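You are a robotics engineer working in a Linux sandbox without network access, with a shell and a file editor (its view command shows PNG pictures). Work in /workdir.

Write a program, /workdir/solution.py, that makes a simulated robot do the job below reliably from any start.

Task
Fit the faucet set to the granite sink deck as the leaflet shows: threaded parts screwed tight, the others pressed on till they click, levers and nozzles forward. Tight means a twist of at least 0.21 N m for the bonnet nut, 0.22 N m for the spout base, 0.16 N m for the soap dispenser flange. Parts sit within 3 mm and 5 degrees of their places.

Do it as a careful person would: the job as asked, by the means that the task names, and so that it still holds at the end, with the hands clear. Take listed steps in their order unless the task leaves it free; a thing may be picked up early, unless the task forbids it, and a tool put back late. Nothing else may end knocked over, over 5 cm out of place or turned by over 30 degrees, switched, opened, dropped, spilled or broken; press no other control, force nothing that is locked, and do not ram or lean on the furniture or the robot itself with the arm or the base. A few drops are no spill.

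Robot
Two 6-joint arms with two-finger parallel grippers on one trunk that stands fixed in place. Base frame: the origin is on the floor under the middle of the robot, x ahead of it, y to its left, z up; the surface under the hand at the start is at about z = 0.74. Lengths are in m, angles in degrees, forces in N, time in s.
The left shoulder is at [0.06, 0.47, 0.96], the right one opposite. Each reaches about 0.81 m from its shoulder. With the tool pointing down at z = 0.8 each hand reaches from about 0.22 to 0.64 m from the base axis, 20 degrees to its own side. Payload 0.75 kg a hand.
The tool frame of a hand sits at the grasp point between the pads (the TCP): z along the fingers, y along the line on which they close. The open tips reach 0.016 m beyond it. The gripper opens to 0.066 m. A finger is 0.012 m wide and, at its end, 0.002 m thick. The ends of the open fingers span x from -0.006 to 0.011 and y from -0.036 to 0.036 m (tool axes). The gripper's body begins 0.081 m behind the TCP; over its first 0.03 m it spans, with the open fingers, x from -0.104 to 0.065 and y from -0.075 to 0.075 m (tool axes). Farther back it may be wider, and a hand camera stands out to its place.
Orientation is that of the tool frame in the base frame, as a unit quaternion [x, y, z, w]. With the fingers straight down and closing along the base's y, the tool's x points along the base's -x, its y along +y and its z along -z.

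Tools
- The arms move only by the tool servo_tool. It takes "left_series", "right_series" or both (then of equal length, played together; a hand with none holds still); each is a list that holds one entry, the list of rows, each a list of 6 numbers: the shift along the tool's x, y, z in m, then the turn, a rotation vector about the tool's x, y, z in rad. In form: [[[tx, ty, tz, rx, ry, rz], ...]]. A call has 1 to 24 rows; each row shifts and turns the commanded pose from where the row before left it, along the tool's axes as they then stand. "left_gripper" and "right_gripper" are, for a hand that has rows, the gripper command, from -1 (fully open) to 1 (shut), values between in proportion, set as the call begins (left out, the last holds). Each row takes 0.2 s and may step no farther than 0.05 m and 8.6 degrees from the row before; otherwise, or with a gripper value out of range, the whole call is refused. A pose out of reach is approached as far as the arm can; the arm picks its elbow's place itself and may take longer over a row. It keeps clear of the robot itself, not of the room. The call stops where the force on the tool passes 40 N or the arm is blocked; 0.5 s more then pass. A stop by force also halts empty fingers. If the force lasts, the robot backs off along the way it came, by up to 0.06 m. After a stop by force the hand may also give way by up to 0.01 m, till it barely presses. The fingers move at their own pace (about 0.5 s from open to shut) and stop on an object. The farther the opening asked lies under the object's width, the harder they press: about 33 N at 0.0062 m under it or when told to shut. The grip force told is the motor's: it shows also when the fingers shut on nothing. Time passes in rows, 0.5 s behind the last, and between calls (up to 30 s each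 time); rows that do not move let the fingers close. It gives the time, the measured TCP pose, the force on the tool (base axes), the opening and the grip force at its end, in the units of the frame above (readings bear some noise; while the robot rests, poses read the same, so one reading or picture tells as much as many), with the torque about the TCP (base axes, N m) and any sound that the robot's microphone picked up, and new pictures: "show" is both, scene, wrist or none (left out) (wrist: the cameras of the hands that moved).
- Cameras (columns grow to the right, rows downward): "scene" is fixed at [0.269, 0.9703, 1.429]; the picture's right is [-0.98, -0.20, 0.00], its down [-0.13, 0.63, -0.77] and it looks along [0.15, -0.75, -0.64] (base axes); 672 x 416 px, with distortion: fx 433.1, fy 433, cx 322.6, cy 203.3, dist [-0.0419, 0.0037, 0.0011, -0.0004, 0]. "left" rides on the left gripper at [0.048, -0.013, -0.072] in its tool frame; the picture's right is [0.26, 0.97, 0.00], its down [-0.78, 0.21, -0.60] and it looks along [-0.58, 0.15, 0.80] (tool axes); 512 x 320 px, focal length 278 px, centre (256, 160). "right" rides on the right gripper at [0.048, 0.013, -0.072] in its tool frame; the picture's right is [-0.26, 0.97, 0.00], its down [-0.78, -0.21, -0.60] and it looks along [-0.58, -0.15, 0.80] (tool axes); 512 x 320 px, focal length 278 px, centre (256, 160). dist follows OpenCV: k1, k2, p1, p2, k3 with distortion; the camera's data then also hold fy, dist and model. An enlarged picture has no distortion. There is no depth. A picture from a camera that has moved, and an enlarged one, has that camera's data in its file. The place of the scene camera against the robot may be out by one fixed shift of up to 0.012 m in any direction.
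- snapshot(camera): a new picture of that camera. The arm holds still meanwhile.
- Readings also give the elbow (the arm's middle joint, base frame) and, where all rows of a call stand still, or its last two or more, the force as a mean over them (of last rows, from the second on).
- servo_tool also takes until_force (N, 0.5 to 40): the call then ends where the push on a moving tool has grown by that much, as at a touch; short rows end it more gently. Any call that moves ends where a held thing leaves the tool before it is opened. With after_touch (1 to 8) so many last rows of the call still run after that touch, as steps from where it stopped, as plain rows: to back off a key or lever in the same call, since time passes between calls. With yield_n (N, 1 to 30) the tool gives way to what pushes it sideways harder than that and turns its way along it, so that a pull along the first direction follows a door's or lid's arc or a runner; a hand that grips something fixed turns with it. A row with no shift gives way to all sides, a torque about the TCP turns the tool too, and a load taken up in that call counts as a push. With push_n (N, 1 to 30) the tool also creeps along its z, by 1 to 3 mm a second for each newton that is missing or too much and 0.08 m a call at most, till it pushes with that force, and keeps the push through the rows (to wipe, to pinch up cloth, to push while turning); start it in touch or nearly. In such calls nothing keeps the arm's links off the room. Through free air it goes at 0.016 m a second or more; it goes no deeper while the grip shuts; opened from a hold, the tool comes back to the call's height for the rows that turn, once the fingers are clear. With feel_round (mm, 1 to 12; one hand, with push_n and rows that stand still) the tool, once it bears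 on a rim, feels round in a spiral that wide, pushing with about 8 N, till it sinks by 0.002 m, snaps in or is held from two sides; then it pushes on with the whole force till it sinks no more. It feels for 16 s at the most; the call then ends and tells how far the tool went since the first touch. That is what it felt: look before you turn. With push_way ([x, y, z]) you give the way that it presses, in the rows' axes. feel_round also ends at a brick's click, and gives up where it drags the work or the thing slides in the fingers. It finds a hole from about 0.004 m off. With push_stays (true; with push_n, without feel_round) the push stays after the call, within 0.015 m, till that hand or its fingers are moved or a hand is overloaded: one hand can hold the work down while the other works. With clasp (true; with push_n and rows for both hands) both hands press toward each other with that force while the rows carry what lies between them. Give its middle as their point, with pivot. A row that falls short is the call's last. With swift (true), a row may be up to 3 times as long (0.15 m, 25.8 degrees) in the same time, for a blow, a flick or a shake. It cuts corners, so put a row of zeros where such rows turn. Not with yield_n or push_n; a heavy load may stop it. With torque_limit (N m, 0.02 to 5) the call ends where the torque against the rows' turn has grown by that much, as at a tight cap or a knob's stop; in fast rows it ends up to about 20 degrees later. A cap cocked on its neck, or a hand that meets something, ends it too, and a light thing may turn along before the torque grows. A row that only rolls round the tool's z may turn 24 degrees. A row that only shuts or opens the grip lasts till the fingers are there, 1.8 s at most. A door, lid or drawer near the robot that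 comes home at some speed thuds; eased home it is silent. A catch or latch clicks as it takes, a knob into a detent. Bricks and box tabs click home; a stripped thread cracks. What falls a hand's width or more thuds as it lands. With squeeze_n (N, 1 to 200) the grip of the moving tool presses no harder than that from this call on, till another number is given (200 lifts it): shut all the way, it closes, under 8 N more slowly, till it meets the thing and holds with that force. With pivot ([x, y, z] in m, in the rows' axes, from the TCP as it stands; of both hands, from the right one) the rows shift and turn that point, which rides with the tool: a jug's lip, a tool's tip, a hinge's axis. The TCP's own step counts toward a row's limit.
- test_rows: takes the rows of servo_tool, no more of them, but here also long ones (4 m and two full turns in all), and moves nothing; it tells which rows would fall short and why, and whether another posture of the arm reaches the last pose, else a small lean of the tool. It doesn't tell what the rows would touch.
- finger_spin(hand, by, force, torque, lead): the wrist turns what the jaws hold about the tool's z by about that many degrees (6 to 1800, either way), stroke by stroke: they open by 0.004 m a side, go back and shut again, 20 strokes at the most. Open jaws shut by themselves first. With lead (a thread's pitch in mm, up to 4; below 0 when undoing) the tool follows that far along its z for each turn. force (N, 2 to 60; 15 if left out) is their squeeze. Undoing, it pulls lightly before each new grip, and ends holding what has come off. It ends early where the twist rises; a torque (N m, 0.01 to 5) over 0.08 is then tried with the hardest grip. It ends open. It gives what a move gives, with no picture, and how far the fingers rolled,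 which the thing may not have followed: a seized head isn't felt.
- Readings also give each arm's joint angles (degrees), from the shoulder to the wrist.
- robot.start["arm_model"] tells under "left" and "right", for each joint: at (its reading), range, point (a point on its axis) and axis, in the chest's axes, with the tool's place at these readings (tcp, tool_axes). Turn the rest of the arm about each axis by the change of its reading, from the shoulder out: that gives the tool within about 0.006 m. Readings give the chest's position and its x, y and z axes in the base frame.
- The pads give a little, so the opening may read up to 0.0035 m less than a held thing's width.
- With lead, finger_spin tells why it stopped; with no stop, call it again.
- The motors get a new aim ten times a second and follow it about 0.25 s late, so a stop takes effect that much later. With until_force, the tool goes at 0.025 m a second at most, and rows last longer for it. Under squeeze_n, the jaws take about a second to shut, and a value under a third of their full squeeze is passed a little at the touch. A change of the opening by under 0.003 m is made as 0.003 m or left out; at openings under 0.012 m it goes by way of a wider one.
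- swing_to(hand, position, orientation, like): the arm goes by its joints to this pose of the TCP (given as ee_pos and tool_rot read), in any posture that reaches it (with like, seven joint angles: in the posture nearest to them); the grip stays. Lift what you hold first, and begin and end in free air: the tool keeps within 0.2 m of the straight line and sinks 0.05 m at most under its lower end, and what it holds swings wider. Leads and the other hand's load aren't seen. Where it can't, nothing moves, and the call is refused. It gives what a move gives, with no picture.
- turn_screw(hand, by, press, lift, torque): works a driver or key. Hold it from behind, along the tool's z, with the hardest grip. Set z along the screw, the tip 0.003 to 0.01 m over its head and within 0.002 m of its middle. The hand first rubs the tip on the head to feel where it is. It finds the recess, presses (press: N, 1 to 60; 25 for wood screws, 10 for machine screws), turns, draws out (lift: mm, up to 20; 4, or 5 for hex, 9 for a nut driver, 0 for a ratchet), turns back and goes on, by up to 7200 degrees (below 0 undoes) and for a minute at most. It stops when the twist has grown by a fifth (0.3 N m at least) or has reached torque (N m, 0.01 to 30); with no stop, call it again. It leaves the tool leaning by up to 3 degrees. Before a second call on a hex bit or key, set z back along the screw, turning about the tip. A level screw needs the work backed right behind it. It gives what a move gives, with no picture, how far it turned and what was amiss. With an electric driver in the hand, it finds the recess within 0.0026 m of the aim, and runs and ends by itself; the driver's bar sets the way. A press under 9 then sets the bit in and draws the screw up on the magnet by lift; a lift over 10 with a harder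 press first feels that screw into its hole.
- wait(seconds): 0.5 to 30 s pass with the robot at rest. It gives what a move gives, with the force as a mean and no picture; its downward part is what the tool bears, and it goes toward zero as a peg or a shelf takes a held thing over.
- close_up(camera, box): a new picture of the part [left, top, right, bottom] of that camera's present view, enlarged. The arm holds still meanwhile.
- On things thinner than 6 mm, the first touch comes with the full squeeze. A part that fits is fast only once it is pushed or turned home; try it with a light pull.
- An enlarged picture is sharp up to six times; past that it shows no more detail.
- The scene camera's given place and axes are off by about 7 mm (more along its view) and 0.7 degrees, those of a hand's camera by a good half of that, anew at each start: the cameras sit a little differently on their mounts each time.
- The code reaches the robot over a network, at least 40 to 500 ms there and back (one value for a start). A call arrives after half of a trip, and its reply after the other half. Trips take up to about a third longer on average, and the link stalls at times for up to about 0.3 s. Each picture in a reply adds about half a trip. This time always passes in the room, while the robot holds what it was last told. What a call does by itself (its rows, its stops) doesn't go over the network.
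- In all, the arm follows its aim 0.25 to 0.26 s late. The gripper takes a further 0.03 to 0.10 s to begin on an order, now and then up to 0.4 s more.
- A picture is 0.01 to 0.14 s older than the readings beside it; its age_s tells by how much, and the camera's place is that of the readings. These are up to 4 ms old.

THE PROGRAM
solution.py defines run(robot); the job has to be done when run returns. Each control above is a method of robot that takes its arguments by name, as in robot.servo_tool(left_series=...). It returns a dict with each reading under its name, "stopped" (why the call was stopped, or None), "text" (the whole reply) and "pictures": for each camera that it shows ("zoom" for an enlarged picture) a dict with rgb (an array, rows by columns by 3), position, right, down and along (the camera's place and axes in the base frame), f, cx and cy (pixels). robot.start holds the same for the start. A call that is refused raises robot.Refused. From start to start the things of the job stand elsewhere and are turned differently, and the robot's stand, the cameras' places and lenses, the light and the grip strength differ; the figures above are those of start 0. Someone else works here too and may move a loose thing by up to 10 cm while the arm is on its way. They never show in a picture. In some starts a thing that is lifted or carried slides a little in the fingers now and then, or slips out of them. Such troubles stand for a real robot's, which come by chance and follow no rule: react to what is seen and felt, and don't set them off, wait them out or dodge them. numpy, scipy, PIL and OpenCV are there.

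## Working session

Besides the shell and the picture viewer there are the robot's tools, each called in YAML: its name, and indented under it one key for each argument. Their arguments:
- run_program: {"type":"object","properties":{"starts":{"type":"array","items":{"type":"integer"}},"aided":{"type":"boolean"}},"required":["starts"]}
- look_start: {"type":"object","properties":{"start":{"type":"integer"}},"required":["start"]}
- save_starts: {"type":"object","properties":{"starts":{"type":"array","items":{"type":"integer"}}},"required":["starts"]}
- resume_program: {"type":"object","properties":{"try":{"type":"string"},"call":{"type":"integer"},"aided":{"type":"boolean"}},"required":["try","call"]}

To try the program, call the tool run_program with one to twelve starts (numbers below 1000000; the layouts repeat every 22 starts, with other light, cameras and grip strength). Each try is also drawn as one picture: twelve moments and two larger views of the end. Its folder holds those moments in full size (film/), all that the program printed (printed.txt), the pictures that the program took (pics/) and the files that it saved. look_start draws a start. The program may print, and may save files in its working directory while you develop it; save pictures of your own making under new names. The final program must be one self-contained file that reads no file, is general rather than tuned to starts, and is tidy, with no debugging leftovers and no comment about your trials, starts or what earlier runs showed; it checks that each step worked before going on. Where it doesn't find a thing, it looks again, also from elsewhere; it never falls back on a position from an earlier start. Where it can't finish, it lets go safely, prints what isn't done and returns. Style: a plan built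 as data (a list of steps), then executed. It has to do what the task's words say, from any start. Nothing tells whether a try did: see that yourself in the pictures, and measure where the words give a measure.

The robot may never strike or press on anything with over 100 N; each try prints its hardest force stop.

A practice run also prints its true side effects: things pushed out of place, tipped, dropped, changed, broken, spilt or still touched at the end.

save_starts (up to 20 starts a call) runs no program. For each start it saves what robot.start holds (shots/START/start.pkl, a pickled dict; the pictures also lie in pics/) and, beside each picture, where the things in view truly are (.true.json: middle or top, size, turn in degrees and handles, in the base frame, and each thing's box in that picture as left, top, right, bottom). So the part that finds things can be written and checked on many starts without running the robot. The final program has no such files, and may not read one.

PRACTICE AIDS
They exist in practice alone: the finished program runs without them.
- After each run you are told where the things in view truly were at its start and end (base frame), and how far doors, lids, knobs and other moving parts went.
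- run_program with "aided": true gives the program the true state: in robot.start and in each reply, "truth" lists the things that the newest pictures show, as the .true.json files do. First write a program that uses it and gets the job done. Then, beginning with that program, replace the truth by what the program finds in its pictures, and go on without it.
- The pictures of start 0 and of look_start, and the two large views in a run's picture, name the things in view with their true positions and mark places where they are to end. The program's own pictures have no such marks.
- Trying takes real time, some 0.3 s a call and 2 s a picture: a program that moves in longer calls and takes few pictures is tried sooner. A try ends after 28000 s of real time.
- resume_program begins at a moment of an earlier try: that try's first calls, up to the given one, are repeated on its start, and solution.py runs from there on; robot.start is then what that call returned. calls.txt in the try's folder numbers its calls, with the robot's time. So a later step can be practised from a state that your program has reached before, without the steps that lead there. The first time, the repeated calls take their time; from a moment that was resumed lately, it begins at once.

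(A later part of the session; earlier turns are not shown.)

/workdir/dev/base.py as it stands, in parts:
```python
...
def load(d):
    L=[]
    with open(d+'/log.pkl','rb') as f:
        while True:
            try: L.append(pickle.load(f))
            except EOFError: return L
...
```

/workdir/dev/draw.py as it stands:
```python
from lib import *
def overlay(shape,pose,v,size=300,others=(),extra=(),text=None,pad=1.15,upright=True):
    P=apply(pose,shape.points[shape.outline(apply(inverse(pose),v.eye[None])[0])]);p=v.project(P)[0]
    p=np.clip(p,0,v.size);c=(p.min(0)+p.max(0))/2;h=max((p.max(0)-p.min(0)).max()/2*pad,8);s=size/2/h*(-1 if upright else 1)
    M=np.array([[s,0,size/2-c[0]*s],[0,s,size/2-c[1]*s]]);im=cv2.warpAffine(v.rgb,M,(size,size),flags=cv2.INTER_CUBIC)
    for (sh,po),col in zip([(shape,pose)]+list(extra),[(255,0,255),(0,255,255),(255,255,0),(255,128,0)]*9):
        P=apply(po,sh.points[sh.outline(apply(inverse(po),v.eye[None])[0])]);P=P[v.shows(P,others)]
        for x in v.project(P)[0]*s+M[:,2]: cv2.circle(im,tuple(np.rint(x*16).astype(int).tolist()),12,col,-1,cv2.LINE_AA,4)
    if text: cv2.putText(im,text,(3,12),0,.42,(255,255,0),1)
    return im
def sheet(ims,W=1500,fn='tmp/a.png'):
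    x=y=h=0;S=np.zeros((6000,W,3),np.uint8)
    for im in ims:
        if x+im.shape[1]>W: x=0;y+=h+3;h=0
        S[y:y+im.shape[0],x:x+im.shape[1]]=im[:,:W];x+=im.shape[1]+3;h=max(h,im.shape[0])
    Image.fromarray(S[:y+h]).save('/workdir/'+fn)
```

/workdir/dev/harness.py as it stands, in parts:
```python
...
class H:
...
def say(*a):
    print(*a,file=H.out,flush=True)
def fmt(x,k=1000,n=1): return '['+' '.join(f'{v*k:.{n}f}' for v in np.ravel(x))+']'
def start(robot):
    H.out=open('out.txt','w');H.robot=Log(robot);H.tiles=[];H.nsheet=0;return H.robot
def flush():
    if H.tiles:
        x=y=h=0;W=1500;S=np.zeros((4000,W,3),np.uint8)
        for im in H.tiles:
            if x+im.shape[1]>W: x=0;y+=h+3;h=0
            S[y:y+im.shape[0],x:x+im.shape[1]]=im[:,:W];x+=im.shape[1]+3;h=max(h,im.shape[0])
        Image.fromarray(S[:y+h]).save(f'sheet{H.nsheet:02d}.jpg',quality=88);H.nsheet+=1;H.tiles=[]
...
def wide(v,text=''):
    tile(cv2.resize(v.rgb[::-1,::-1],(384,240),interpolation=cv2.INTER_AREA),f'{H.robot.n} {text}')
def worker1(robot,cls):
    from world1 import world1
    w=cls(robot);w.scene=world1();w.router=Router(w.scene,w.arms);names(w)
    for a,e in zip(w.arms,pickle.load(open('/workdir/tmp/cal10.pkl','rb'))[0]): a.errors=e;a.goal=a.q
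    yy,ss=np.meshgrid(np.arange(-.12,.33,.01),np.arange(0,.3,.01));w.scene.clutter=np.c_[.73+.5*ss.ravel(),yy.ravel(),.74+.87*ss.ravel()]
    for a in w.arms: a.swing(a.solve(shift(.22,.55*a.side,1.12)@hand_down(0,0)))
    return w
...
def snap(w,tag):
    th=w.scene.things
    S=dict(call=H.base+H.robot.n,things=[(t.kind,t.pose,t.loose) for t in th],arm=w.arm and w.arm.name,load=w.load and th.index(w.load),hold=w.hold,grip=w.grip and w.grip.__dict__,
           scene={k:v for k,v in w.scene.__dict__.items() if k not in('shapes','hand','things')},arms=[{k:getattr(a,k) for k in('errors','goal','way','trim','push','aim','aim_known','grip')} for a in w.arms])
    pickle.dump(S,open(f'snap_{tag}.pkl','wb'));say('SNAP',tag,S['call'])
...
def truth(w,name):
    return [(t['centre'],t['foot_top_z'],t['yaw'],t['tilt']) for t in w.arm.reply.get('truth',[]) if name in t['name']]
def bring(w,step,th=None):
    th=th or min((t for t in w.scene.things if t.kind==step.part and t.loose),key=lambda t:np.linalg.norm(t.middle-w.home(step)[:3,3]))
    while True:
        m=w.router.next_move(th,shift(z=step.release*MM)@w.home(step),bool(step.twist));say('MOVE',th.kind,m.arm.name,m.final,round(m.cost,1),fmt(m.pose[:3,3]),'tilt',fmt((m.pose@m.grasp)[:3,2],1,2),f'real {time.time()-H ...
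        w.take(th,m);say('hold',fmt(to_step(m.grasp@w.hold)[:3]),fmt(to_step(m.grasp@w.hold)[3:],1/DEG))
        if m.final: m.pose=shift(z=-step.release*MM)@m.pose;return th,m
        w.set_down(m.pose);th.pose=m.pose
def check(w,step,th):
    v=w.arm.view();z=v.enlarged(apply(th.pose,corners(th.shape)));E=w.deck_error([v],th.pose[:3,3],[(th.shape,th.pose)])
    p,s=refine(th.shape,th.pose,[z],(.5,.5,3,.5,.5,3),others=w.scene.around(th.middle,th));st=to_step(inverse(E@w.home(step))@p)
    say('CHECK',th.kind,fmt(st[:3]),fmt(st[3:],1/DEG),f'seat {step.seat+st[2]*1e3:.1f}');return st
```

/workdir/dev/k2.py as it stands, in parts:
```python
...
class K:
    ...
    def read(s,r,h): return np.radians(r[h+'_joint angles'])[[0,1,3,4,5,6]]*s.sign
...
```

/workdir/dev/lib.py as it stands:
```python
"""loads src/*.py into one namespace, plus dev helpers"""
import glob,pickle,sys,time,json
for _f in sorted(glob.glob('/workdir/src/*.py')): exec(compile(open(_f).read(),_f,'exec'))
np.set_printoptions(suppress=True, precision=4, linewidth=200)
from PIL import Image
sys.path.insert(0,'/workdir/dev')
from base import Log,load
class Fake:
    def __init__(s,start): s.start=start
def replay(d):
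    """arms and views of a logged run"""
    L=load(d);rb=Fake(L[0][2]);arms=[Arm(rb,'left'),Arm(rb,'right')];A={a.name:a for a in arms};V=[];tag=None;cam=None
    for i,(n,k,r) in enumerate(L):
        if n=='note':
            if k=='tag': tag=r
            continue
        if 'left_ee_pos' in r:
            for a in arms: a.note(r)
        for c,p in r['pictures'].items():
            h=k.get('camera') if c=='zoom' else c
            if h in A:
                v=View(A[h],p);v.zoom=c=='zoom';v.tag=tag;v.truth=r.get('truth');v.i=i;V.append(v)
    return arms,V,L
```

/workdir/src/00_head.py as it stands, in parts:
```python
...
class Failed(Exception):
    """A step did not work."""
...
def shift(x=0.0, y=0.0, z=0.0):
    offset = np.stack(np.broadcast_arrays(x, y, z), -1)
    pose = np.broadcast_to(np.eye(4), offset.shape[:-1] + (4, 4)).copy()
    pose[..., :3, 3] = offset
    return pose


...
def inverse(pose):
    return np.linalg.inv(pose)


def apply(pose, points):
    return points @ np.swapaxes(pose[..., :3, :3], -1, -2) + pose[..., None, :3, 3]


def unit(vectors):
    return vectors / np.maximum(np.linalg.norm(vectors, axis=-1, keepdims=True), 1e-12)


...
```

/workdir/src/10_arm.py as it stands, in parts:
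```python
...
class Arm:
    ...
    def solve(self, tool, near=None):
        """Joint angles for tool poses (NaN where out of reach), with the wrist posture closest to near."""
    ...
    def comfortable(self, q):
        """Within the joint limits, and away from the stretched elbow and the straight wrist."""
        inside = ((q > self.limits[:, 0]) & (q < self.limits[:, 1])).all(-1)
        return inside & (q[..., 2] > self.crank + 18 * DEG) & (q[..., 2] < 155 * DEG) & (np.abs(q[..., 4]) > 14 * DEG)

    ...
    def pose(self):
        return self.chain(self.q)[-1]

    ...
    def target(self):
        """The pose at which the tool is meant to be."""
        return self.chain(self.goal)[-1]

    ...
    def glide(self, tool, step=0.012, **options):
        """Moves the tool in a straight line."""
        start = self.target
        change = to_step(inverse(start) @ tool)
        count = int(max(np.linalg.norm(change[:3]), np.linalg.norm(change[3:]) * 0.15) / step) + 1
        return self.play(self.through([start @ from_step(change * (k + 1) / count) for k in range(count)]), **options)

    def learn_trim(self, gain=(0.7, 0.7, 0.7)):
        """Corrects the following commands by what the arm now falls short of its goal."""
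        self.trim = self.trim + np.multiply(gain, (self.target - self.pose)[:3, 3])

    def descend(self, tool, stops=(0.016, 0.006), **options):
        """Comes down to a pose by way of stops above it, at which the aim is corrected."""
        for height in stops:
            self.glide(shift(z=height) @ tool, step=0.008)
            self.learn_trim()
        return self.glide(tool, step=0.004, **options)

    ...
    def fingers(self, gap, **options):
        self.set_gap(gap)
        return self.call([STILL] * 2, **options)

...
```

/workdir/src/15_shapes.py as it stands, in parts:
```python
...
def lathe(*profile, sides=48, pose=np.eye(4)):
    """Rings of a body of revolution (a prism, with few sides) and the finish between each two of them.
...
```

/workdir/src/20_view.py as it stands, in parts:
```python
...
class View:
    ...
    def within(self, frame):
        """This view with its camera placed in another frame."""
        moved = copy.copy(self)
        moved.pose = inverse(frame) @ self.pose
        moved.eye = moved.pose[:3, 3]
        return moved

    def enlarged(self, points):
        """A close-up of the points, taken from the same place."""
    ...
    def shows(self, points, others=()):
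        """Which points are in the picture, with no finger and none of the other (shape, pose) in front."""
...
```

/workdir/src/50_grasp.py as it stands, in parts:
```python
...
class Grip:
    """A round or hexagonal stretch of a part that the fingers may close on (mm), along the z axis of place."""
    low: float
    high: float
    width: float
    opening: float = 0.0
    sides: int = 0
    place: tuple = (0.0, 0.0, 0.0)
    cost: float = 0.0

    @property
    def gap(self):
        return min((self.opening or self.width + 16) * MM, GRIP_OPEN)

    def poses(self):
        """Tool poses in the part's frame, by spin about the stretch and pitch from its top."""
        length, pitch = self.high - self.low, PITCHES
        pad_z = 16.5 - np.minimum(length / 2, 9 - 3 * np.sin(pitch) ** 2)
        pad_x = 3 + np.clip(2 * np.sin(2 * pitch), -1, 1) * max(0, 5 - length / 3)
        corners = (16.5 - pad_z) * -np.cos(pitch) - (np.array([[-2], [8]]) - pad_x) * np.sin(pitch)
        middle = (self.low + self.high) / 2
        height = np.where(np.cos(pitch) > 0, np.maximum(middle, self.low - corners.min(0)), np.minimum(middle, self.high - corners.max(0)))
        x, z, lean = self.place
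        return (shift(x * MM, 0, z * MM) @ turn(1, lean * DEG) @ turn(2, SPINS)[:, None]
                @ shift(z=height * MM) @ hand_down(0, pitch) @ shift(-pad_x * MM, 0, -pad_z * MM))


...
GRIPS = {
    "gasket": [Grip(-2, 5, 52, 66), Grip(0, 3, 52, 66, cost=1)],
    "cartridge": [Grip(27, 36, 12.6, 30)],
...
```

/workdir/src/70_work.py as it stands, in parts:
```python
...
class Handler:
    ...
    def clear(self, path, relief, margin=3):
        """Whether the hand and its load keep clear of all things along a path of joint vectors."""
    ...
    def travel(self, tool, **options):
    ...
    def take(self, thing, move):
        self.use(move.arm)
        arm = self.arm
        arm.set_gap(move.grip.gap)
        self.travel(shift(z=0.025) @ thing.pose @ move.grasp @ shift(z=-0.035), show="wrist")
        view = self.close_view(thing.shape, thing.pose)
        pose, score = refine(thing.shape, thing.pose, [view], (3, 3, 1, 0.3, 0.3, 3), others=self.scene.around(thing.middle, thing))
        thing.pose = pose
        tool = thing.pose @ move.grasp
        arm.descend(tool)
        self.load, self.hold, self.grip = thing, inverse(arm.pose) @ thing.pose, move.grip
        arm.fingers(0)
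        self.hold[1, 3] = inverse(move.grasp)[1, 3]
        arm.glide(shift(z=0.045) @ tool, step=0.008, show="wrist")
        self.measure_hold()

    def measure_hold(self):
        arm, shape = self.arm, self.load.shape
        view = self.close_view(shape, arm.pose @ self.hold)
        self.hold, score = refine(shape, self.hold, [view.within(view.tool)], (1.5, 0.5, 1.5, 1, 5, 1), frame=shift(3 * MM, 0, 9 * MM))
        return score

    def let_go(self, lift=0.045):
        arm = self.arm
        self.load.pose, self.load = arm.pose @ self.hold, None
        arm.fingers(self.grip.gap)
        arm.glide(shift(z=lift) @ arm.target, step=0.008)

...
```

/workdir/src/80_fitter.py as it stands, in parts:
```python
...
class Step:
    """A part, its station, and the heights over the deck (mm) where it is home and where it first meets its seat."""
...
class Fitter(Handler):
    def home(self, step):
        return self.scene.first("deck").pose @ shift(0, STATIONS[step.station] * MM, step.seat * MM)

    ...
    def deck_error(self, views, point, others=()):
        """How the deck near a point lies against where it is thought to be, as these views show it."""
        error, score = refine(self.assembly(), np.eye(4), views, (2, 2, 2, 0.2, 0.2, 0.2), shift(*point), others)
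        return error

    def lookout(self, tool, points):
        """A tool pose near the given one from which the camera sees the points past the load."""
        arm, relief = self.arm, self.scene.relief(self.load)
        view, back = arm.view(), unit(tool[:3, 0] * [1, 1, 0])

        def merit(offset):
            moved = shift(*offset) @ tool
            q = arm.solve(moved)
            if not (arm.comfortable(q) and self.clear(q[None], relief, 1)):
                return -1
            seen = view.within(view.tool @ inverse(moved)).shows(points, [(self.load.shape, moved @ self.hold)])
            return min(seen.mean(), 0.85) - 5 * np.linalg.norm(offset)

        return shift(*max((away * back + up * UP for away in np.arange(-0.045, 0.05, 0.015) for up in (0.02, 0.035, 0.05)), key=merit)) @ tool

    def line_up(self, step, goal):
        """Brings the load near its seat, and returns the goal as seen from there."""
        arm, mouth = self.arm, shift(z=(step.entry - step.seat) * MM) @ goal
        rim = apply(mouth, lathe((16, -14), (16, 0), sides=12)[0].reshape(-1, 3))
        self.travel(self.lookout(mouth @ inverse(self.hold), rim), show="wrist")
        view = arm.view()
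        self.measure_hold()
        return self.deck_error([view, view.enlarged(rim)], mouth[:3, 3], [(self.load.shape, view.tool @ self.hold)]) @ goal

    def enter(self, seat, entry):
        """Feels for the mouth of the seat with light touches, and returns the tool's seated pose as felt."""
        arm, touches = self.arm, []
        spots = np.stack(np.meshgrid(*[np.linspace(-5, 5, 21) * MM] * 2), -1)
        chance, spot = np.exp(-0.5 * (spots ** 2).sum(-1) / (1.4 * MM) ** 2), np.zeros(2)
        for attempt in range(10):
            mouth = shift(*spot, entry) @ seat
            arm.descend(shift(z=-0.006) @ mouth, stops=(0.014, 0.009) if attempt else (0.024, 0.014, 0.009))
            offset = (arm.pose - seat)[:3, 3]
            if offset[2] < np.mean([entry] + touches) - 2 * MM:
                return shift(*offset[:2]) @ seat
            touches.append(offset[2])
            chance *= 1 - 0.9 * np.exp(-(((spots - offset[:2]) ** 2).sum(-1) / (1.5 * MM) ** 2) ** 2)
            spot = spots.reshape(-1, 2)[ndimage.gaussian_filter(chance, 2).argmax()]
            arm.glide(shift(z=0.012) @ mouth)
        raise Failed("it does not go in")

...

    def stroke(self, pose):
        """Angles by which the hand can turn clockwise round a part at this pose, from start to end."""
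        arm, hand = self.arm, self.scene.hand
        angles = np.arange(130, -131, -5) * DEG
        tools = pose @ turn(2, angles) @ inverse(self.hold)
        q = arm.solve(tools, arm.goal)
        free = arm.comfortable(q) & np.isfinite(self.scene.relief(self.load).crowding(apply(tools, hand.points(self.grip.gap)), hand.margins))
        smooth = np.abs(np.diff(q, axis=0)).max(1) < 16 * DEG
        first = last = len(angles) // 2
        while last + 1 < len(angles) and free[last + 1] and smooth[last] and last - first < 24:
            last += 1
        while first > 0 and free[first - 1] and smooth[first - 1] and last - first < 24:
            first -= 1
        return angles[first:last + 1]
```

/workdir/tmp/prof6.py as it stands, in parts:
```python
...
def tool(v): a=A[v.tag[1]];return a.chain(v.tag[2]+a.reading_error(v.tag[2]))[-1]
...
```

```bash
cd /workdir; cut -c1-150 runs/017_start1/out.txt | sed 's/T\[[^]]*\]//' | sed -n '1,42p'; echo ...; cut -c1-150 runs/017_start1/out.txt | sed 's/T\[[^]]*\]//' | tail -48 | head -24
```

```text
MOVE gasket right False 7.4 [378.0 22.0 736.2] tilt [0.00 0.34 -0.94] real 11
3 t15 r n16  at [432.1 -267.9 855.2] err [-2.5 -0.3 -1.5] [-0.3 0.6 0.0] F[-2 -1 2]  gap 66.0 
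   fit gasket score 0.85 moved [-0.1 0.2 -0.2] turned [0.0 0.0 -0.3] -> [436.1 -256.6 782.4]
5 t18 r n8  at [434.8 -256.0 813.9] err [-1.5 -0.3 -0.7] [-0.3 0.4 0.3] F[-1 -1 3]  gap 66.0 
6 t20 r n4  at [435.4 -255.2 804.4] err [-0.9 0.5 -0.2] [-0.2 0.5 0.4] F[-1 -0 3]  gap 66.0 
7 t22 r n4  at [436.3 -254.9 798.8] err [-0.0 0.8 0.2] [-0.2 0.3 0.5] F[1 0 3]  gap 66.0 
8 t24 r n2  at [437.2 -254.6 798.9] err [0.9 1.0 0.3] [0.1 -0.1 0.2] F[1 -0 5]  gap 35.4 
9 t26 r n8  at [438.3 -255.1 843.4] err [2.0 0.6 -0.2] [-0.2 0.0 0.2] F[-0 -0 -5]  gap 35.4 
   fit gasket score 0.29 moved [-3.3 2.2 4.6] turned [-2.3 -3.8 0.4] -> [3.7 2.2 19.5]
hold [-1.5 4.4 -3.4] [4.3 1.4 -0.1]
11 t31 r n12  at [380.0 21.5 786.7] err [0.5 1.3 0.6] [0.2 -0.2 -0.1] F[1 1 3]  gap 35.4 
12 t33 r n4  at [379.1 20.7 771.4] err [-0.4 0.5 0.3] [0.1 -0.1 -0.0] F[1 2 2]  gap 35.4 
13 t34 r n4  at [378.2 19.4 758.2] err [-1.3 -0.8 -2.9] [-0.2 0.1 0.1] F[-2 -2 3]  gap 35.4 
14 t36 r n4  at [378.1 19.3 755.5] err [-1.4 -0.9 0.4] [-0.3 0.1 0.1] F[-5 -7 5]  gap 35.4 
15 t38 r n2  at [379.8 19.1 756.1] err [0.3 -1.1 1.0] [-0.0 0.2 -0.1] F[-1 -2 -0]  gap 66.0 
16 t41 r n8  at [380.7 19.7 800.0] err [1.2 -0.5 -0.1] [-0.0 -0.1 -0.0] F[0 0 -4]  gap 66.0 
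MOVE gasket left True 3.7 [620.2 151.8 807.2] tilt [0.29 -0.18 -0.94] real 42
17 t43 r n3  at [438.7 -58.9 863.2] err [218.7 491.1 -256.8] [8.9 -12.9 80.2] F[8 7 -2]  gap 66.0 
18 t49 r n24  at [220.5 -550.1 1118.8] err [0.5 -0.1 -1.2] [0.0 -0.0 -0.0] F[4 -2 3]  gap 66.0 
19 t54 l n24  at [376.9 33.8 808.2] err [-2.9 1.5 -4.2] [0.4 0.2 0.1] F[-7 7 2]  gap 66.0 
   fit gasket score 0.80 moved [-1.1 -3.8 1.3] turned [-0.2 0.3 0.5] -> [376.9 18.2 737.5]
21 t58 l n8  at [375.5 18.0 770.8] err [-1.3 1.1 -1.0] [-0.1 -0.1 0.0] F[-6 7 2]  gap 66.0 
22 t60 l n4  at [376.2 16.6 762.0] err [-0.6 -0.3 0.2] [-0.1 -0.0 -0.1] F[-6 7 3]  gap 66.0 
23 t62 l n4  at [376.1 16.1 756.5] err [-0.7 -0.7 0.7] [-0.2 -0.0 -0.1] F[-6 6 3]  gap 66.0 
24 t64 l n2  at [377.0 15.6 755.7] err [0.2 -1.2 -0.1] [0.0 -0.0 -0.1] F[-6 6 2]  gap 34.3 
25 t66 l n8  at [376.4 15.7 800.6] err [-0.4 -1.1 -0.2] [0.0 0.0 -0.1] F[-1 0 -4]  gap 34.3 
   fit gasket score 0.30 moved [-6.6 -2.2 3.5] turned [1.7 -3.2 -0.1] -> [1.9 -2.3 20.5]
hold [-4.4 -5.5 -1.7] [-2.3 2.6 -0.4]
27 t71 l n13  at [618.0 156.5 881.8] err [0.6 1.2 -0.6] [0.2 0.1 -0.1] F[-15 9 -2]  gap 34.3 
   fit gasket score 0.33 moved [-1.0 -0.2 2.2] turned [0.5 -1.5 -0.1] -> [0.9 -2.5 22.8]
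   fit ? score 0.61 moved [0.4 -0.3 0.9] turned [-0.3 0.1 0.0] -> [-1.3 -4.4 2.8]
30 t74 l n4  at [617.5 157.6 867.3] err [0.5 1.7 -0.8] [0.0 -0.0 0.1] F[-13 7 -1]  gap 34.3 
31 t76 l n4  at [618.9 156.5 859.7] err [1.9 0.6 1.6] [0.1 -0.3 0.1] F[3 -2 3]  gap 34.3 
32 t77 l n3  at [616.5 157.2 846.2] err [-0.4 1.3 -6.9] [0.4 0.2 -0.0] F[9 -4 3]  gap 34.7 
33 t79 l n5  at [616.9 156.8 844.8] err [-0.0 1.0 0.7] [0.4 0.0 0.0] F[9 -5 9]  gap 34.7 
34 t81 l n4  at [617.6 156.5 843.7] err [0.7 -0.4 3.6] [0.2 -0.2 0.2] F[9 -5 11]  gap 34.7 
35 t82 l n3  at [617.8 156.2 843.4] err [0.9 -0.6 4.6] [-0.0 -0.4 0.2] F[10 -5 12]  gap 34.7 push 1 
36 t84 l n3  at [617.8 156.2 843.3] err [0.8 -0.6 4.9] [-0.1 -0.4 0.2] F[5 -3 10]  gap 34.7 push 4 
37 t86 l n3  at [617.7 156.2 843.0] err [0.7 -0.7 4.8] [-0.2 -0.6 0.2] F[12 -6 13]  gap 34.7 push 5 
38 t87 l n3  at [615.9 157.8 846.5] err [-1.0 1.0 4.4] [0.2 0.2 0.3] F[-11 7 -1]  gap 34.7 
pressed to 17.91550224708438
39 t88 l n1  at [616.1 157.6 846.7] err [-0.9 0.8 4.6] [0.2 0.2 0.3] F[-9 5 -1]  gap 34.7 
...
67 t155 l n2  at [490.1 -46.7 782.6] err [1.2 -1.8 0.3] [-0.3 -0.5 0.0] F[2 -1 2]  gap 11.6 
68 t157 l n8  at [488.4 -45.1 826.2] err [-0.4 -0.2 -1.1] [0.0 0.1 -0.1] F[4 -3 -4]  gap 11.6 
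   fit blue cartridge score 0.72 moved [0.6 0.1 -0.1] turned [-0.3 0.4 0.2] -> [26.4 0.2 35.9]
hold [0.7 0.8 0.3] [-0.0 -0.6 0.3]
70 t161 l n11  at [598.0 98.5 889.2] err [0.1 0.9 0.6] [0.0 -0.2 -0.1] F[3 -2 2]  gap 11.6 
   fit blue cartridge score 0.52 moved [1.1 -0.1 -0.1] turned [0.3 -0.4 -0.2] -> [27.3 -0.0 35.9]
   fit ? score 0.56 moved [0.8 -1.4 -0.2] turned [-0.2 0.1 -0.3] -> [-1.7 -0.6 1.7]
73 t165 l n7  at [617.7 73.0 886.3] err [-0.5 0.8 -0.9] [0.4 0.3 0.3] F[-13 8 -1]  gap 11.6 
74 t167 l n4  at [618.8 70.7 878.7] err [0.6 -1.6 1.5] [0.0 -0.2 0.1] F[3 -1 3]  gap 11.6 
75 t169 l n3  at [617.8 71.1 872.1] err [-0.4 -1.1 -0.1] [0.0 -0.2 0.0] F[4 -2 3]  gap 11.6 
76 t171 l n5  at [617.8 70.1 870.0] err [-0.4 -2.2 6.8] [-0.5 -0.5 -0.2] F[1 -1 6]  gap 11.6 
77 t172 l n4  at [616.2 72.4 881.4] err [-2.0 0.1 0.2] [-0.0 -0.0 -0.1] F[2 -1 -4]  gap 11.6 
78 t174 l n3  at [616.0 72.0 875.3] err [-2.1 -0.8 -1.9] [-0.0 0.2 -0.4] F[-5 3 1]  gap 11.6 
79 t176 l n3  at [617.2 72.5 870.0] err [-1.0 -0.3 -2.3] [-0.1 0.2 -0.4] F[-5 3 2]  gap 11.6 
80 t177 l n5  at [618.9 72.9 869.1] err [0.7 0.1 5.9] [-0.2 -0.1 -0.0] F[-10 5 5]  gap 11.6 
81 t179 l n4  at [619.9 73.5 881.1] err [1.7 0.7 -0.1] [0.0 0.0 -0.0] F[-2 1 -5]  gap 11.6 
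82 t181 l n3  at [619.7 72.9 878.8] err [2.6 0.6 1.6] [-0.1 -0.2 -0.1] F[3 -2 2]  gap 11.6 
83 t182 l n3  at [618.1 72.7 871.9] err [0.9 0.5 -0.3] [-0.2 -0.1 -0.1] F[4 -2 3]  gap 11.6 
84 t184 l n5  at [617.8 72.6 867.8] err [0.6 0.4 4.6] [-0.4 -0.4 -0.2] F[2 -0 6]  gap 11.6 
85 t186 l n4  at [616.5 73.8 881.6] err [-0.7 1.5 0.4] [0.1 0.1 0.1] F[-2 1 -5]  gap 11.6 
86 t187 l n3  at [618.5 72.3 878.7] err [-1.1 1.1 1.5] [0.2 0.1 -0.0] F[-13 8 -1]  gap 11.6 
87 t189 l n3  at [618.8 71.5 872.3] err [-0.9 0.2 0.1] [0.2 0.2 -0.2] F[-6 4 1]  gap 11.6 
88 t191 l n5  at [621.0 69.8 870.2] err [1.3 -1.5 6.9] [-0.5 -0.6 -0.1] F[1 -1 7]  gap 11.6 
89 t193 l n4  at [620.4 71.6 882.7] err [0.7 0.3 1.5] [0.1 -0.0 0.1] F[2 -2 -4]  gap 11.6 
```

View /workdir/runs/017_start1/sheet00.jpg

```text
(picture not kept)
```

```bash
cd /workdir; awk '$1>=76 && $1<=113' runs/017_start1/out.txt | grep " n5 " | cut -c1-100; grep -n "" runs/014_start1/out.txt | sed -n '/MOVE blue cartridge left/,$p' | sed 's/T\[[^]]*\]//' | cut -c1-130 | sed -n '14,40p'
```

```text
76 t171 l n5  at [617.8 70.1 870.0] err [-0.4 -2.2 6.8] [-0.5 -0.5 -0.2] F[1 -1 6] T[0.11 0.25 -0.07
80 t177 l n5  at [618.9 72.9 869.1] err [0.7 0.1 5.9] [-0.2 -0.1 -0.0] F[-10 5 5] T[0.00 0.05 0.03] 
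84 t184 l n5  at [617.8 72.6 867.8] err [0.6 0.4 4.6] [-0.4 -0.4 -0.2] F[2 -0 6] T[0.13 0.30 -0.10] 
88 t191 l n5  at [621.0 69.8 870.2] err [1.3 -1.5 6.9] [-0.5 -0.6 -0.1] F[1 -1 7] T[0.06 0.21 -0.09]
92 t198 l n5  at [617.5 72.9 868.8] err [0.8 0.6 5.6] [0.0 0.1 -0.0] F[-2 3 3] T[0.03 0.00 0.03] gap
96 t204 l n5  at [620.4 69.5 870.3] err [0.7 -2.3 7.1] [-0.6 -0.6 -0.1] F[1 -1 7] T[0.16 0.24 -0.11]
100 t211 l n5  at [621.4 71.2 870.3] err [1.7 -0.5 7.0] [-0.8 -0.6 0.1] F[-3 1 7] T[0.02 0.03 -0.04]
104 t218 l n5  at [621.4 70.1 870.1] err [2.2 -1.2 6.8] [-0.8 -0.8 0.2] F[9 -3 10] T[0.22 0.22 -0.07
108 t225 l n5  at [619.9 69.5 870.2] err [0.7 -1.8 6.9] [-0.6 -0.6 0.1] F[0 -0 8] T[0.02 0.20 -0.09]
112 t232 l n5  at [617.1 73.2 867.7] err [0.9 1.4 4.4] [0.3 -0.1 0.3] F[5 -0 3] T[0.20 0.23 -0.09] g
119:86 t182 l n5  at [618.9 73.5 885.7] err [0.5 -0.1 0.4] [0.1 -0.2 0.0] F[3 -2 2]  gap 11.6 
120:   fit blue cartridge score 0.54 moved [0.9 0.5 0.8] turned [-0.2 0.1 0.2] -> [26.0 0.2 34.4]
121:   fit cold valve score 0.33 moved [-1.6 0.0 -1.4] turned [-0.0 -0.0 0.0] -> [618.4 71.5 801.0]
122:89 t186 l n6  at [617.4 74.6 875.5] err [0.9 1.3 -0.5] [0.2 -0.3 0.0] F[3 -2 3]  gap 11.6 
123:90 t188 l n4  at [616.7 74.7 871.0] err [0.2 1.4 -1.0] [0.2 -0.2 0.0] F[3 -1 3]  gap 11.6 
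124:   h 27.0 now 26.0
125:91 t189 l n4  at [617.2 74.4 867.2] err [0.7 1.2 -0.8] [0.2 -0.3 0.0] F[3 -1 3]  gap 11.6 
126:   h 23.0 now 22.2
127:92 t191 l n4  at [617.5 73.8 865.9] err [1.0 0.5 1.9] [-0.0 -0.5 0.0] F[3 -1 8]  gap 11.6 
128:   h 19.0 now 20.9
129:93 t193 l n4  at [617.8 73.3 865.5] err [1.3 0.1 4.6] [-0.3 -0.8 0.2] F[1 0 8]  gap 11.6 push 0 
130:   h 15.0 now 20.5
131:   fit blue cartridge score 0.43 moved [-0.3 -0.3 -0.0] turned [0.1 3.9 -0.2] -> [27.2 -0.2 33.1]
132:part at [0.5 1.0 20.7]
133:95 t195 l n3  at [617.5 73.1 862.1] err [1.0 -0.1 1.6] [-0.5 -1.0 0.4] F[11 -6 9]  gap 11.6 push 2 
134:   h 11.0 now 17.1
135:96 t197 l n4  at [617.3 73.2 861.8] err [0.9 -0.1 4.7] [-0.6 -1.1 0.3] F[10 -5 10]  gap 11.6 push 2 
136:   h 7.0 now 16.8
137:97 t199 l n3  at [617.2 73.2 861.8] err [0.7 -0.1 5.0] [-0.6 -1.2 0.2] F[8 -4 10]  gap 11.6 push 3 
138:   h 3.0 now 16.8
139:98 t200 l n3  at [617.1 73.3 861.7] err [0.7 0.0 4.9] [-0.5 -1.2 0.3] F[5 -3 11]  gap 11.6 push 5 
140:   h -1.0 now 16.7
141:   fit blue cartridge score 0.46 moved [-0.5 -0.1 -0.2] turned [-0.4 -1.8 0.3] -> [24.8 0.2 34.8]
142:part at [2.4 -1.2 17.3]
143:100 t203 l n3  at [617.0 73.2 861.6] err [0.6 -0.1 4.9] [-0.4 -1.3 0.2] F[9 -5 12]  gap 11.6 push 7 
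144:   h -5.0 now 16.6
145:101 t204 l n3  at [616.7 73.4 861.3] err [0.2 0.1 4.7] [-0.4 -1.2 0.1] F[10 -5 14]  gap 11.6 push 8 
```

```bash
cd /workdir; python - <<'EOF'
import re
p='/workdir/src/80_fitter.py';s=open(p).read()
a=s.index("    def lookout");b=s.index("    def stroke")
s=s[:a]+'''    def lookout(self, tool, points):
        """A tool pose near the given one from which the camera sees the points past the load."""
        arm, relief = self.arm, self.scene.relief(self.load)
        view, back = arm.view(), unit(tool[:3, 0] * [1, 1, 0])

        def merit(offset):
            moved = shift(*offset) @ tool
            q = arm.solve(moved)
            if not (arm.comfortable(q) and self.clear(q[None], relief, 1)):
                return -1
            seen = view.within(view.tool @ inverse(moved)).shows(points, [(self.load.shape, moved @ self.hold)])
            return seen.mean() - 4 * np.linalg.norm(offset)

        offsets = np.array(list(itertools.product(range(-45, 50, 15), range(-30, 35, 15), (20, 35, 50)))) * MM
        return shift(*max(offsets @ [back, np.cross(UP, back), UP], key=merit)) @ tool

    def line_up(self, step, goal):
        """Brings the load near its seat, and returns the goal as seen from there."""
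        arm, mouth = self.arm, shift(z=(step.entry - step.seat) * MM) @ goal
        rim = apply(mouth, lathe((14, -8), (14, 0), (7, 0), sides=12)[0].reshape(-1, 3))
        self.travel(self.lookout(mouth @ inverse(self.hold), rim), show="wrist")
        view = arm.view()
        self.measure_hold()
        return self.deck_error([view, view.enlarged(rim)], mouth[:3, 3], [(self.load.shape, view.tool @ self.hold)]) @ goal

    def enter(self, seat, entry):
        """Feels for the mouth of the seat with light touches, and returns the tool's seated pose as felt."""
        arm, touches = self.arm, [entry]
        spots = np.stack(np.meshgrid(*[np.linspace(-5, 5, 21) * MM] * 2), -1)
        chance, spot = np.exp(-0.5 * (spots ** 2).sum(-1) / (1.3 * MM) ** 2), np.zeros(2)
        for attempt in range(8):
            aim = shift(*spot) @ seat
            arm.descend(shift(z=entry + 0.002) @ aim, stops=(0.009, 0.004) if attempt else (0.016, 0.009, 0.004))
            tried = (arm.pose - seat)[:2, 3]
            arm.learn_trim()
            inside = np.median(touches) - 3.2 * MM
            touches.append(self.press(aim, 7, inside, steer=0))
            if touches[-1] < inside:
                return shift(*(arm.pose - seat)[:2, 3]) @ seat
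            chance *= 1 - 0.85 * np.exp(-(((spots - tried) ** 2).sum(-1) / (1.3 * MM) ** 2) ** 2)
            spot = spots.reshape(-1, 2)[ndimage.gaussian_filter(chance, 2).argmax()]
            arm.push = 0
            arm.glide(shift(z=entry + 0.014) @ aim)
        raise Failed("it does not go in")

    def press(self, seat, force, depth=-1, steer=0.6):
        """Pushes straight down until the tool is below the depth or sinks no more; returns its height over the seat.

        What the tool stays behind its command is asked of the joints as a force, so that the push does not slant.
        """
        arm = self.arm
        now = arm.pose[2, 3] - seat[2, 3]
        height = min(arm.target[2, 3] - seat[2, 3] - arm.push * arm.give, now)
        for _ in range(40):
            before, limit = now, now - 0.003 - force * arm.give
            height = max(height - 0.004 - min(arm.push, 4) * arm.give, limit)
            level = max(height, now - 0.003)
            arm.learn_trim((steer, steer, 0))
            arm.push = (level - height) / arm.give
            arm.glide(shift(z=level) @ seat, step=0.003)
            now = arm.pose[2, 3] - seat[2, 3]
            if arm.cut_short or now < depth or height == limit and before - now < 0.4 * MM:
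                break
        return now

    def ease(self):
        """Takes the push off."""
        arm = self.arm
        arm.push = 0
        arm.glide(shift(z=(arm.pose - arm.target)[2, 3] - MM) @ arm.target)

'''+s[b:]
open(p,'w').write(s)
p='/workdir/src/50_grasp.py';s=open(p).read()
s=s.replace("    cost: float = 0.0\n\n    @property","    cost: float = 0.0\n    shut: float = 0.0\n\n    @property")
s=s.replace('[Grip(-2, 5, 52, 66), Grip(0, 3, 52, 66, cost=1)]','[Grip(-2, 5, 52, 66, shut=50), Grip(0, 3, 52, 66, cost=1, shut=50)]')
open(p,'w').write(s)
p='/workdir/src/70_work.py';s=open(p).read()
s=s.replace("arm.fingers(0)","arm.fingers(move.grip.shut * MM)")
open(p,'w').write(s)
EOF
cat > solution.py <<'EOF'
import sys; sys.path.insert(0,'/workdir/dev')
from harness import *
def run(robot):
    robot=start(robot);w=worker1(robot,Fitter);sc=w.scene
    try:
        step=Step('gasket','spout stud',0,25,release=5);th,m=bring(w,step);wide(w.arm.view());goal=w.line_up(step,m.pose);wide(w.arm.view())
        seat=w.enter(goal@inverse(w.hold),(step.entry-step.seat)*MM);say('pressed to',w.press(seat,8,.007)*1e3);w.ease();wide(w.arm.view());say(truth(w,'gasket'))
        w.let_go();check(w,step,th);say(truth(w,'gasket'));th.pose=w.home(step);th.loose=False;snap(w,'gasket')
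        for step in(Step('blue cartridge','cold valve',2.4,22),Step('red cartridge','hot valve',2.4,22)):
            th,m=bring(w,step);goal=w.line_up(step,m.pose);seat=w.enter(goal@inverse(w.hold),(step.entry-step.seat)*MM);say('pressed to',w.press(seat,27)*1e3);w.ease();w.let_go();check(w,step,th);th.pose=w.home(step);th.loose=False
        snap(w,'carts')
        step=Step('nut','hot valve',13,22,.21);th,m=bring(w,step);goal=w.line_up(Step('nut','hot valve',13,48),m.pose);wide(w.arm.view());seat=w.enter(goal@inverse(w.hold),35*MM);say('pressed to',w.press(seat,3)*1e3);w.ease();wide(w.arm.view());say(truth(w,'nut'));snap(w,'nut')
        say(fmt(w.stroke(w.arm.pose@w.hold),1/DEG,0))
        say('real',time.time()-H.t0)
    finally: flush()
EOF
cat > /usr/local/bin/o 2>/dev/null <<'EOF' || true
EOF
cat > dev/o.sh <<'EOF'
#!/bin/bash
# usage: o.sh run [from] [to] : compact log
f=$(ls -d /workdir/runs/$1*|head -1)/out.txt
awk -v a=${2:-0} -v b=${3:-99999} '{if($2 ~ /^t[0-9]+$/) n=$1} n>=a && n<=b' $f | sed -E 's/ T\[[^]]*\]//; s/(err \[[^]]*\]) \[[^]]*\]/\1/; s/ +at / /; s/ t[0-9]+ / /; s/ +$//' | cut -c1-${W:-170}
EOF
chmod +x dev/o.sh
```

```text
bash: /usr/local/bin/o: No such file or directory
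```

run_program:
  starts: [1]
  aided: true

```text
start 1: the program ran to its end; ended at 405 s after 202 calls; force stops 0; side effects: fs cold nut is still touched; picture: runs/018_start1/film.png
truly, at the start (base frame, m): granite sink deck middle [0.626, 0.106, 0.791], turned -91.0 degrees; red faucet cartridge middle [0.556, -0.235, 0.796], turned -91.0 degrees; handle escutcheon middle [0.396, 0.408, 0.758], turned 118.0 degrees; blue faucet cartridge middle [0.555, -0.291, 0.796], turned -91.0 degrees; handle escutcheon middle [0.435, -0.36, 0.758], turned -175.0 degrees; spout gasket middle [0.439, -0.26, 0.787], turned -91.0 degrees; soap pump middle [0.735, -0.301, 0.748], turned -171.0 degrees; side sprayer middle [0.478, 0.211, 0.754], turned -79.0 degrees; bonnet nut middle [0.366, 0.273, 0.748], turned -64.0 degrees; hot lever handle middle [0.489, 0.269, 0.756], turned -88.0 degrees; red index button middle [0.5, -0.233, 0.779], turned -91.0 degrees; bonnet nut middle [0.501, 0.094, 0.748], turned 143.0 degrees; cold lever handle middle [0.4, -0.049, 0.756], turned -63.0 degrees; blue index button middle [0.499, -0.289, 0.779], turned -91.0 degrees; spout base middle [0.455, -0.155, 0.76], turned 161.0 degrees; gooseneck spout middle [0.676, 0.423, 0.848], turned -90.0 degrees
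truly, at the end (base frame, m): granite sink deck middle [0.626, 0.106, 0.791], turned -91.0 degrees; red faucet cartridge middle [0.629, 0.226, 0.837], turned -70.0 degrees; handle escutcheon middle [0.396, 0.408, 0.758], turned 118.0 degrees; blue faucet cartridge middle [0.626, 0.066, 0.837], turned -36.0 degrees; handle escutcheon middle [0.435, -0.36, 0.758], turned -175.0 degrees; spout gasket middle [0.627, 0.146, 0.809], turned -18.0 degrees; soap pump middle [0.735, -0.301, 0.748], turned -171.0 degrees; side sprayer middle [0.478, 0.211, 0.754], turned -79.0 degrees; bonnet nut middle [0.366, 0.273, 0.748], turned -64.0 degrees; hot lever handle middle [0.489, 0.269, 0.756], turned -88.0 degrees; red index button middle [0.497, -0.234, 0.779], turned -92.0 degrees; bonnet nut middle [0.628, 0.226, 0.837], turned -122.0 degrees; cold lever handle middle [0.4, -0.049, 0.756], turned -63.0 degrees; blue index button middle [0.496, -0.29, 0.779], turned -92.0 degrees; spout base middle [0.455, -0.155, 0.76], turned 161.0 degrees; gooseneck spout middle [0.676, 0.423, 0.848], turned -90.0 degrees
```

```bash
cd /workdir; dev/o.sh 018 | grep -vE "^[0-9]+ [lr] " | cut -c1-150; dev/o.sh 018 29 46 | grep -E "^[0-9]+ [lr] "; echo; dev/o.sh 018 186 202| grep -E "^[0-9]+ [lr] "; ls runs/018_start1
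```

```text
MOVE gasket right False 7.4 [378.0 22.0 736.2] tilt [0.00 0.34 -0.94] real 10
   fit gasket score 0.86 moved [0.1 0.2 -0.3] turned [0.0 0.0 -0.2] -> [436.2 -256.5 782.3]
   fit gasket score 0.77 moved [-0.9 0.0 -0.0] turned [-0.0 -1.0 0.1] -> [5.7 0.0 16.1]
hold [0.1 1.0 -0.8] [1.2 -0.1 0.1]
MOVE gasket left True 3.7 [620.2 151.8 807.2] tilt [0.29 -0.18 -0.94] real 41
   fit gasket score 0.76 moved [-2.3 0.2 1.3] turned [-0.1 0.3 0.6] -> [375.7 22.2 737.5]
   fit gasket score 0.85 moved [-2.0 0.4 0.2] turned [0.1 -0.8 0.0] -> [7.9 0.4 17.7]
hold [0.4 -0.2 -1.1] [-0.4 0.5 0.4]
   fit gasket score 0.81 moved [-0.1 -0.4 0.0] turned [-0.1 -0.0 -0.0] -> [7.8 0.1 17.7]
   fit ? score 0.55 moved [0.5 0.3 -0.1] turned [-0.1 0.3 0.1] -> [-2.8 -1.7 2.8]
pressed to 6.707452873913833
[([0.626, 0.146, 0.809], [0.808, 0.811], -18.0, 0)]
   fit ? score 0.62 moved [0.2 -0.1 0.8] turned [-0.4 0.2 0.0] -> [-3.1 -6.1 4.3]
   fit gasket score 0.70 moved [-0.4 -0.9 -4.5] turned [-0.2 0.1 -0.6] -> [620.1 151.6 802.8]
CHECK gasket [0.3 0.2 0.0] [0.4 -0.8 -100.7] seat 0.0
[([0.626, 0.146, 0.809], [0.808, 0.811], -18.0, 0)]
SNAP gasket 42
MOVE blue cartridge right False 4.0 [492.0 -50.0 736.2] tilt [0.32 0.12 -0.94] real 86
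   fit blue cartridge score 0.68 moved [0.1 0.2 -0.2] turned [0.0 0.2 0.2] -> [552.7 -286.6 764.3]
   fit blue cartridge score 0.65 moved [-0.7 -0.5 -0.6] turned [-1.3 0.5 0.5] -> [15.0 0.2 40.8]
hold [0.5 0.0 1.8] [1.3 0.3 -0.0]
MOVE blue cartridge left True 1.2 [618.6 71.8 804.6] tilt [0.40 -0.50 -0.77] real 116
   fit blue cartridge score 0.56 moved [-3.2 0.4 1.3] turned [-0.2 0.4 0.3] -> [488.6 -49.7 737.5]
   fit blue cartridge score 0.72 moved [-0.4 -0.0 -0.3] turned [0.3 0.1 -0.2] -> [27.4 -0.2 36.2]
hold [0.6 1.4 -0.6] [0.6 0.4 0.3]
   fit blue cartridge score 0.53 moved [0.8 0.0 0.2] turned [0.1 -0.4 -0.0] -> [28.0 -0.2 36.6]
   fit ? score 0.53 moved [0.5 -1.5 -0.4] turned [-0.3 0.4 -0.2] -> [-5.9 -3.6 5.0]
pressed to -5.2075703983085475
   fit ? score 0.53 moved [-0.1 -0.6 1.1] turned [-0.3 0.1 0.0] -> [-1.7 -5.1 3.0]
   fit blue cartridge score 0.47 moved [0.4 -0.1 4.0] turned [-0.2 -0.2 0.1] -> [619.8 71.2 804.3]
CHECK blue cartridge [-1.2 0.1 -1.5] [0.9 -1.3 -110.4] seat 0.9
MOVE red cartridge right False 3.3 [492.0 -2.0 736.2] tilt [0.22 0.26 -0.94] real 237
   fit red cartridge score 0.62 moved [-1.3 -0.6 0.1] turned [-0.0 0.2 -0.0] -> [552.3 -231.4 764.3]
   fit red cartridge score 0.69 moved [-1.2 -0.1 -0.3] turned [-0.1 0.1 0.1] -> [15.6 -0.0 42.5]
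hold [0.3 0.4 -0.0] [-0.1 0.5 -0.1]
MOVE red cartridge left True 0.4 [621.7 231.8 804.6] tilt [0.32 -0.12 -0.94] real 261
   fit red cartridge score 0.65 moved [-3.0 -0.6 1.4] turned [-0.3 0.3 -0.0] -> [488.8 -2.8 737.6]
   fit red cartridge score 0.67 moved [-0.9 0.1 -0.6] turned [-0.7 0.2 0.2] -> [14.8 0.5 40.1]
hold [0.6 0.1 2.5] [1.0 -0.3 0.1]
   fit red cartridge score 0.48 moved [0.6 -0.0 0.9] turned [0.2 -0.0 -0.1] -> [15.3 0.4 41.1]
   fit ? score 0.50 moved [0.3 -0.2 0.4] turned [-0.2 0.3 0.0] -> [-3.7 -3.7 4.1]
pressed to -3.7805460723538964
   fit ? score 0.50 moved [0.1 0.3 0.6] turned [-0.2 0.3 -0.1] -> [-4.0 -2.2 4.1]
   fit red cartridge score 0.42 moved [0.2 0.1 2.1] turned [-0.4 -0.1 0.0] -> [621.4 232.2 803.8]
CHECK red cartridge [0.5 -0.0 -0.9] [0.4 0.4 -160.0] seat 1.5
SNAP carts 179
MOVE nut left True 0.6 [621.7 231.8 815.2] tilt [0.34 -0.01 -0.94] real 315
   fit nut score 0.71 moved [-0.3 -0.1 -0.9] turned [0.1 0.2 -0.3] -> [493.9 98.4 735.5]
   fit nut score 0.79 moved [0.3 0.4 -0.2] turned [0.1 -0.5 -0.3] -> [7.9 0.4 18.7]
hold [0.1 -1.0 0.5] [0.6 -0.0 0.4]
   fit nut score 0.68 moved [0.1 -0.2 0.5] turned [0.1 0.0 0.1] -> [8.0 0.2 19.2]
   fit ? score 0.42 moved [0.7 0.0 -0.2] turned [-0.3 -0.1 -0.0] -> [2.2 -3.5 -0.9]
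pressed to 8.790862602320647
[([0.366, 0.273, 0.748], [0.74, 0.756], -64.0, 0), ([0.628, 0.226, 0.837], [0.829, 0.846], -122.0, 1)]
SNAP nut 202
[25 20 15 10 5 0 -5 -10 -15 -20 -25 -30 -35 -40 -45 -50 -55 -60 -65 -70 -75 -80 -85 -90 -95]
real 356.99902081489563
30 l n10 [621.3 151.7 863.5] err [-0.5 0.5 -0.8] F[-15 8 -1] gap 50.3
31 l n3 [621.8 151.7 853.9] err [-0.1 0.4 -3.5] F[-10 5 0] gap 50.3
32 l n3 [622.4 151.3 853.9] err [0.5 0.1 1.6] F[-5 2 1] gap 50.3
33 l n4 [622.9 151.3 848.0] err [1.0 0.0 -0.4] F[3 -2 3] gap 50.3
34 l n4 [621.7 151.6 840.8] err [-0.2 0.4 -4.2] F[6 -4 2] gap 50.3 push 0
35 l n5 [620.1 152.6 832.9] err [-1.5 1.0 -4.9] F[4 -2 1] gap 50.0 push 1
36 l n5 [620.9 151.8 828.1] err [-0.8 0.2 -1.9] F[-12 6 1] gap 50.0 push 0
37 l n3 [621.9 151.5 826.7] err [0.2 -0.1 -0.4] F[-7 3 2] gap 50.0
38 l n1 [622.0 151.5 826.6] err [0.3 -0.1 -0.5] F[-6 3 1] gap 50.0
39 l n2 [622.6 151.6 823.8] err [0.9 0.0 -3.3] F[-3 2 1] gap 66.0
40 l n8 [623.1 152.4 876.9] err [1.5 0.8 4.8] F[7 -3 -2] gap 66.0
41 l n1 [623.4 152.3 877.6] err [1.7 0.7 5.6] F[-1 1 -4] gap 66.0
43 l n23 [220.2 551.0 1119.7] err [0.2 1.0 -0.3] F[4 1 4] gap 66.0
44 r n19 [543.1 -281.9 869.0] err [1.1 1.1 1.3] F[-7 -3 1] gap 29.9
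46 r n8 [554.4 -286.7 826.5] err [0.9 0.2 1.0] F[-5 -2 2] gap 29.9

186 l n8 [493.4 97.2 800.2] err [-0.6 -1.0 -1.0] F[1 -0 -4] gap 36.0
188 l n20 [636.8 201.6 878.5] err [-0.2 0.7 -11.9] F[7 -4 2] gap 36.0
191 l n7 [624.0 231.1 886.2] err [0.5 -0.6 -1.9] F[15 -7 -1] gap 36.0
192 l n3 [623.3 232.4 880.0] err [-0.1 0.7 -1.1] F[5 -2 2] gap 36.0
193 l n3 [623.8 232.0 876.1] err [0.3 0.4 -0.1] F[2 -1 2] gap 36.0
194 l n3 [623.9 231.8 874.0] err [0.5 0.1 1.8] F[3 -1 3] gap 36.0
195 l n3 [621.7 232.7 867.5] err [-1.7 1.0 -3.4] F[3 -2 2] gap 36.0 push 1
196 l n5 [621.2 232.1 860.3] err [-2.2 0.5 -4.2] F[-1 -0 2] gap 36.0 push 2
197 l n5 [620.3 232.0 851.5] err [-1.0 -0.1 -5.8] F[3 -1 2] gap 36.0 push 2
198 l n5 [621.8 231.6 847.2] err [0.6 -0.5 -1.3] F[-0 -0 4] gap 36.0 push 2
199 l n4 [622.5 232.3 844.0] err [1.3 0.2 -0.2] F[-1 -0 9] gap 36.0 push 3
200 l n4 [622.7 232.2 843.9] err [1.4 0.0 2.9] F[4 -2 10] gap 36.0 push 3
201 l n3 [622.3 232.1 844.0] err [1.1 -0.0 1.1] F[0 -0 1] gap 36.0
202 l n1 [622.3 232.1 844.0] err [1.0 0.0 1.1] F[-0 0 0] gap 36.0
calls.txt
film
film.png
log.pkl
out.txt
pics
printed.txt
sheet00.jpg
sheet01.jpg
snap_carts.pkl
snap_gasket.pkl
snap_nut.pkl
solution.py
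```

View /workdir/runs/018_start1/sheet00.jpg

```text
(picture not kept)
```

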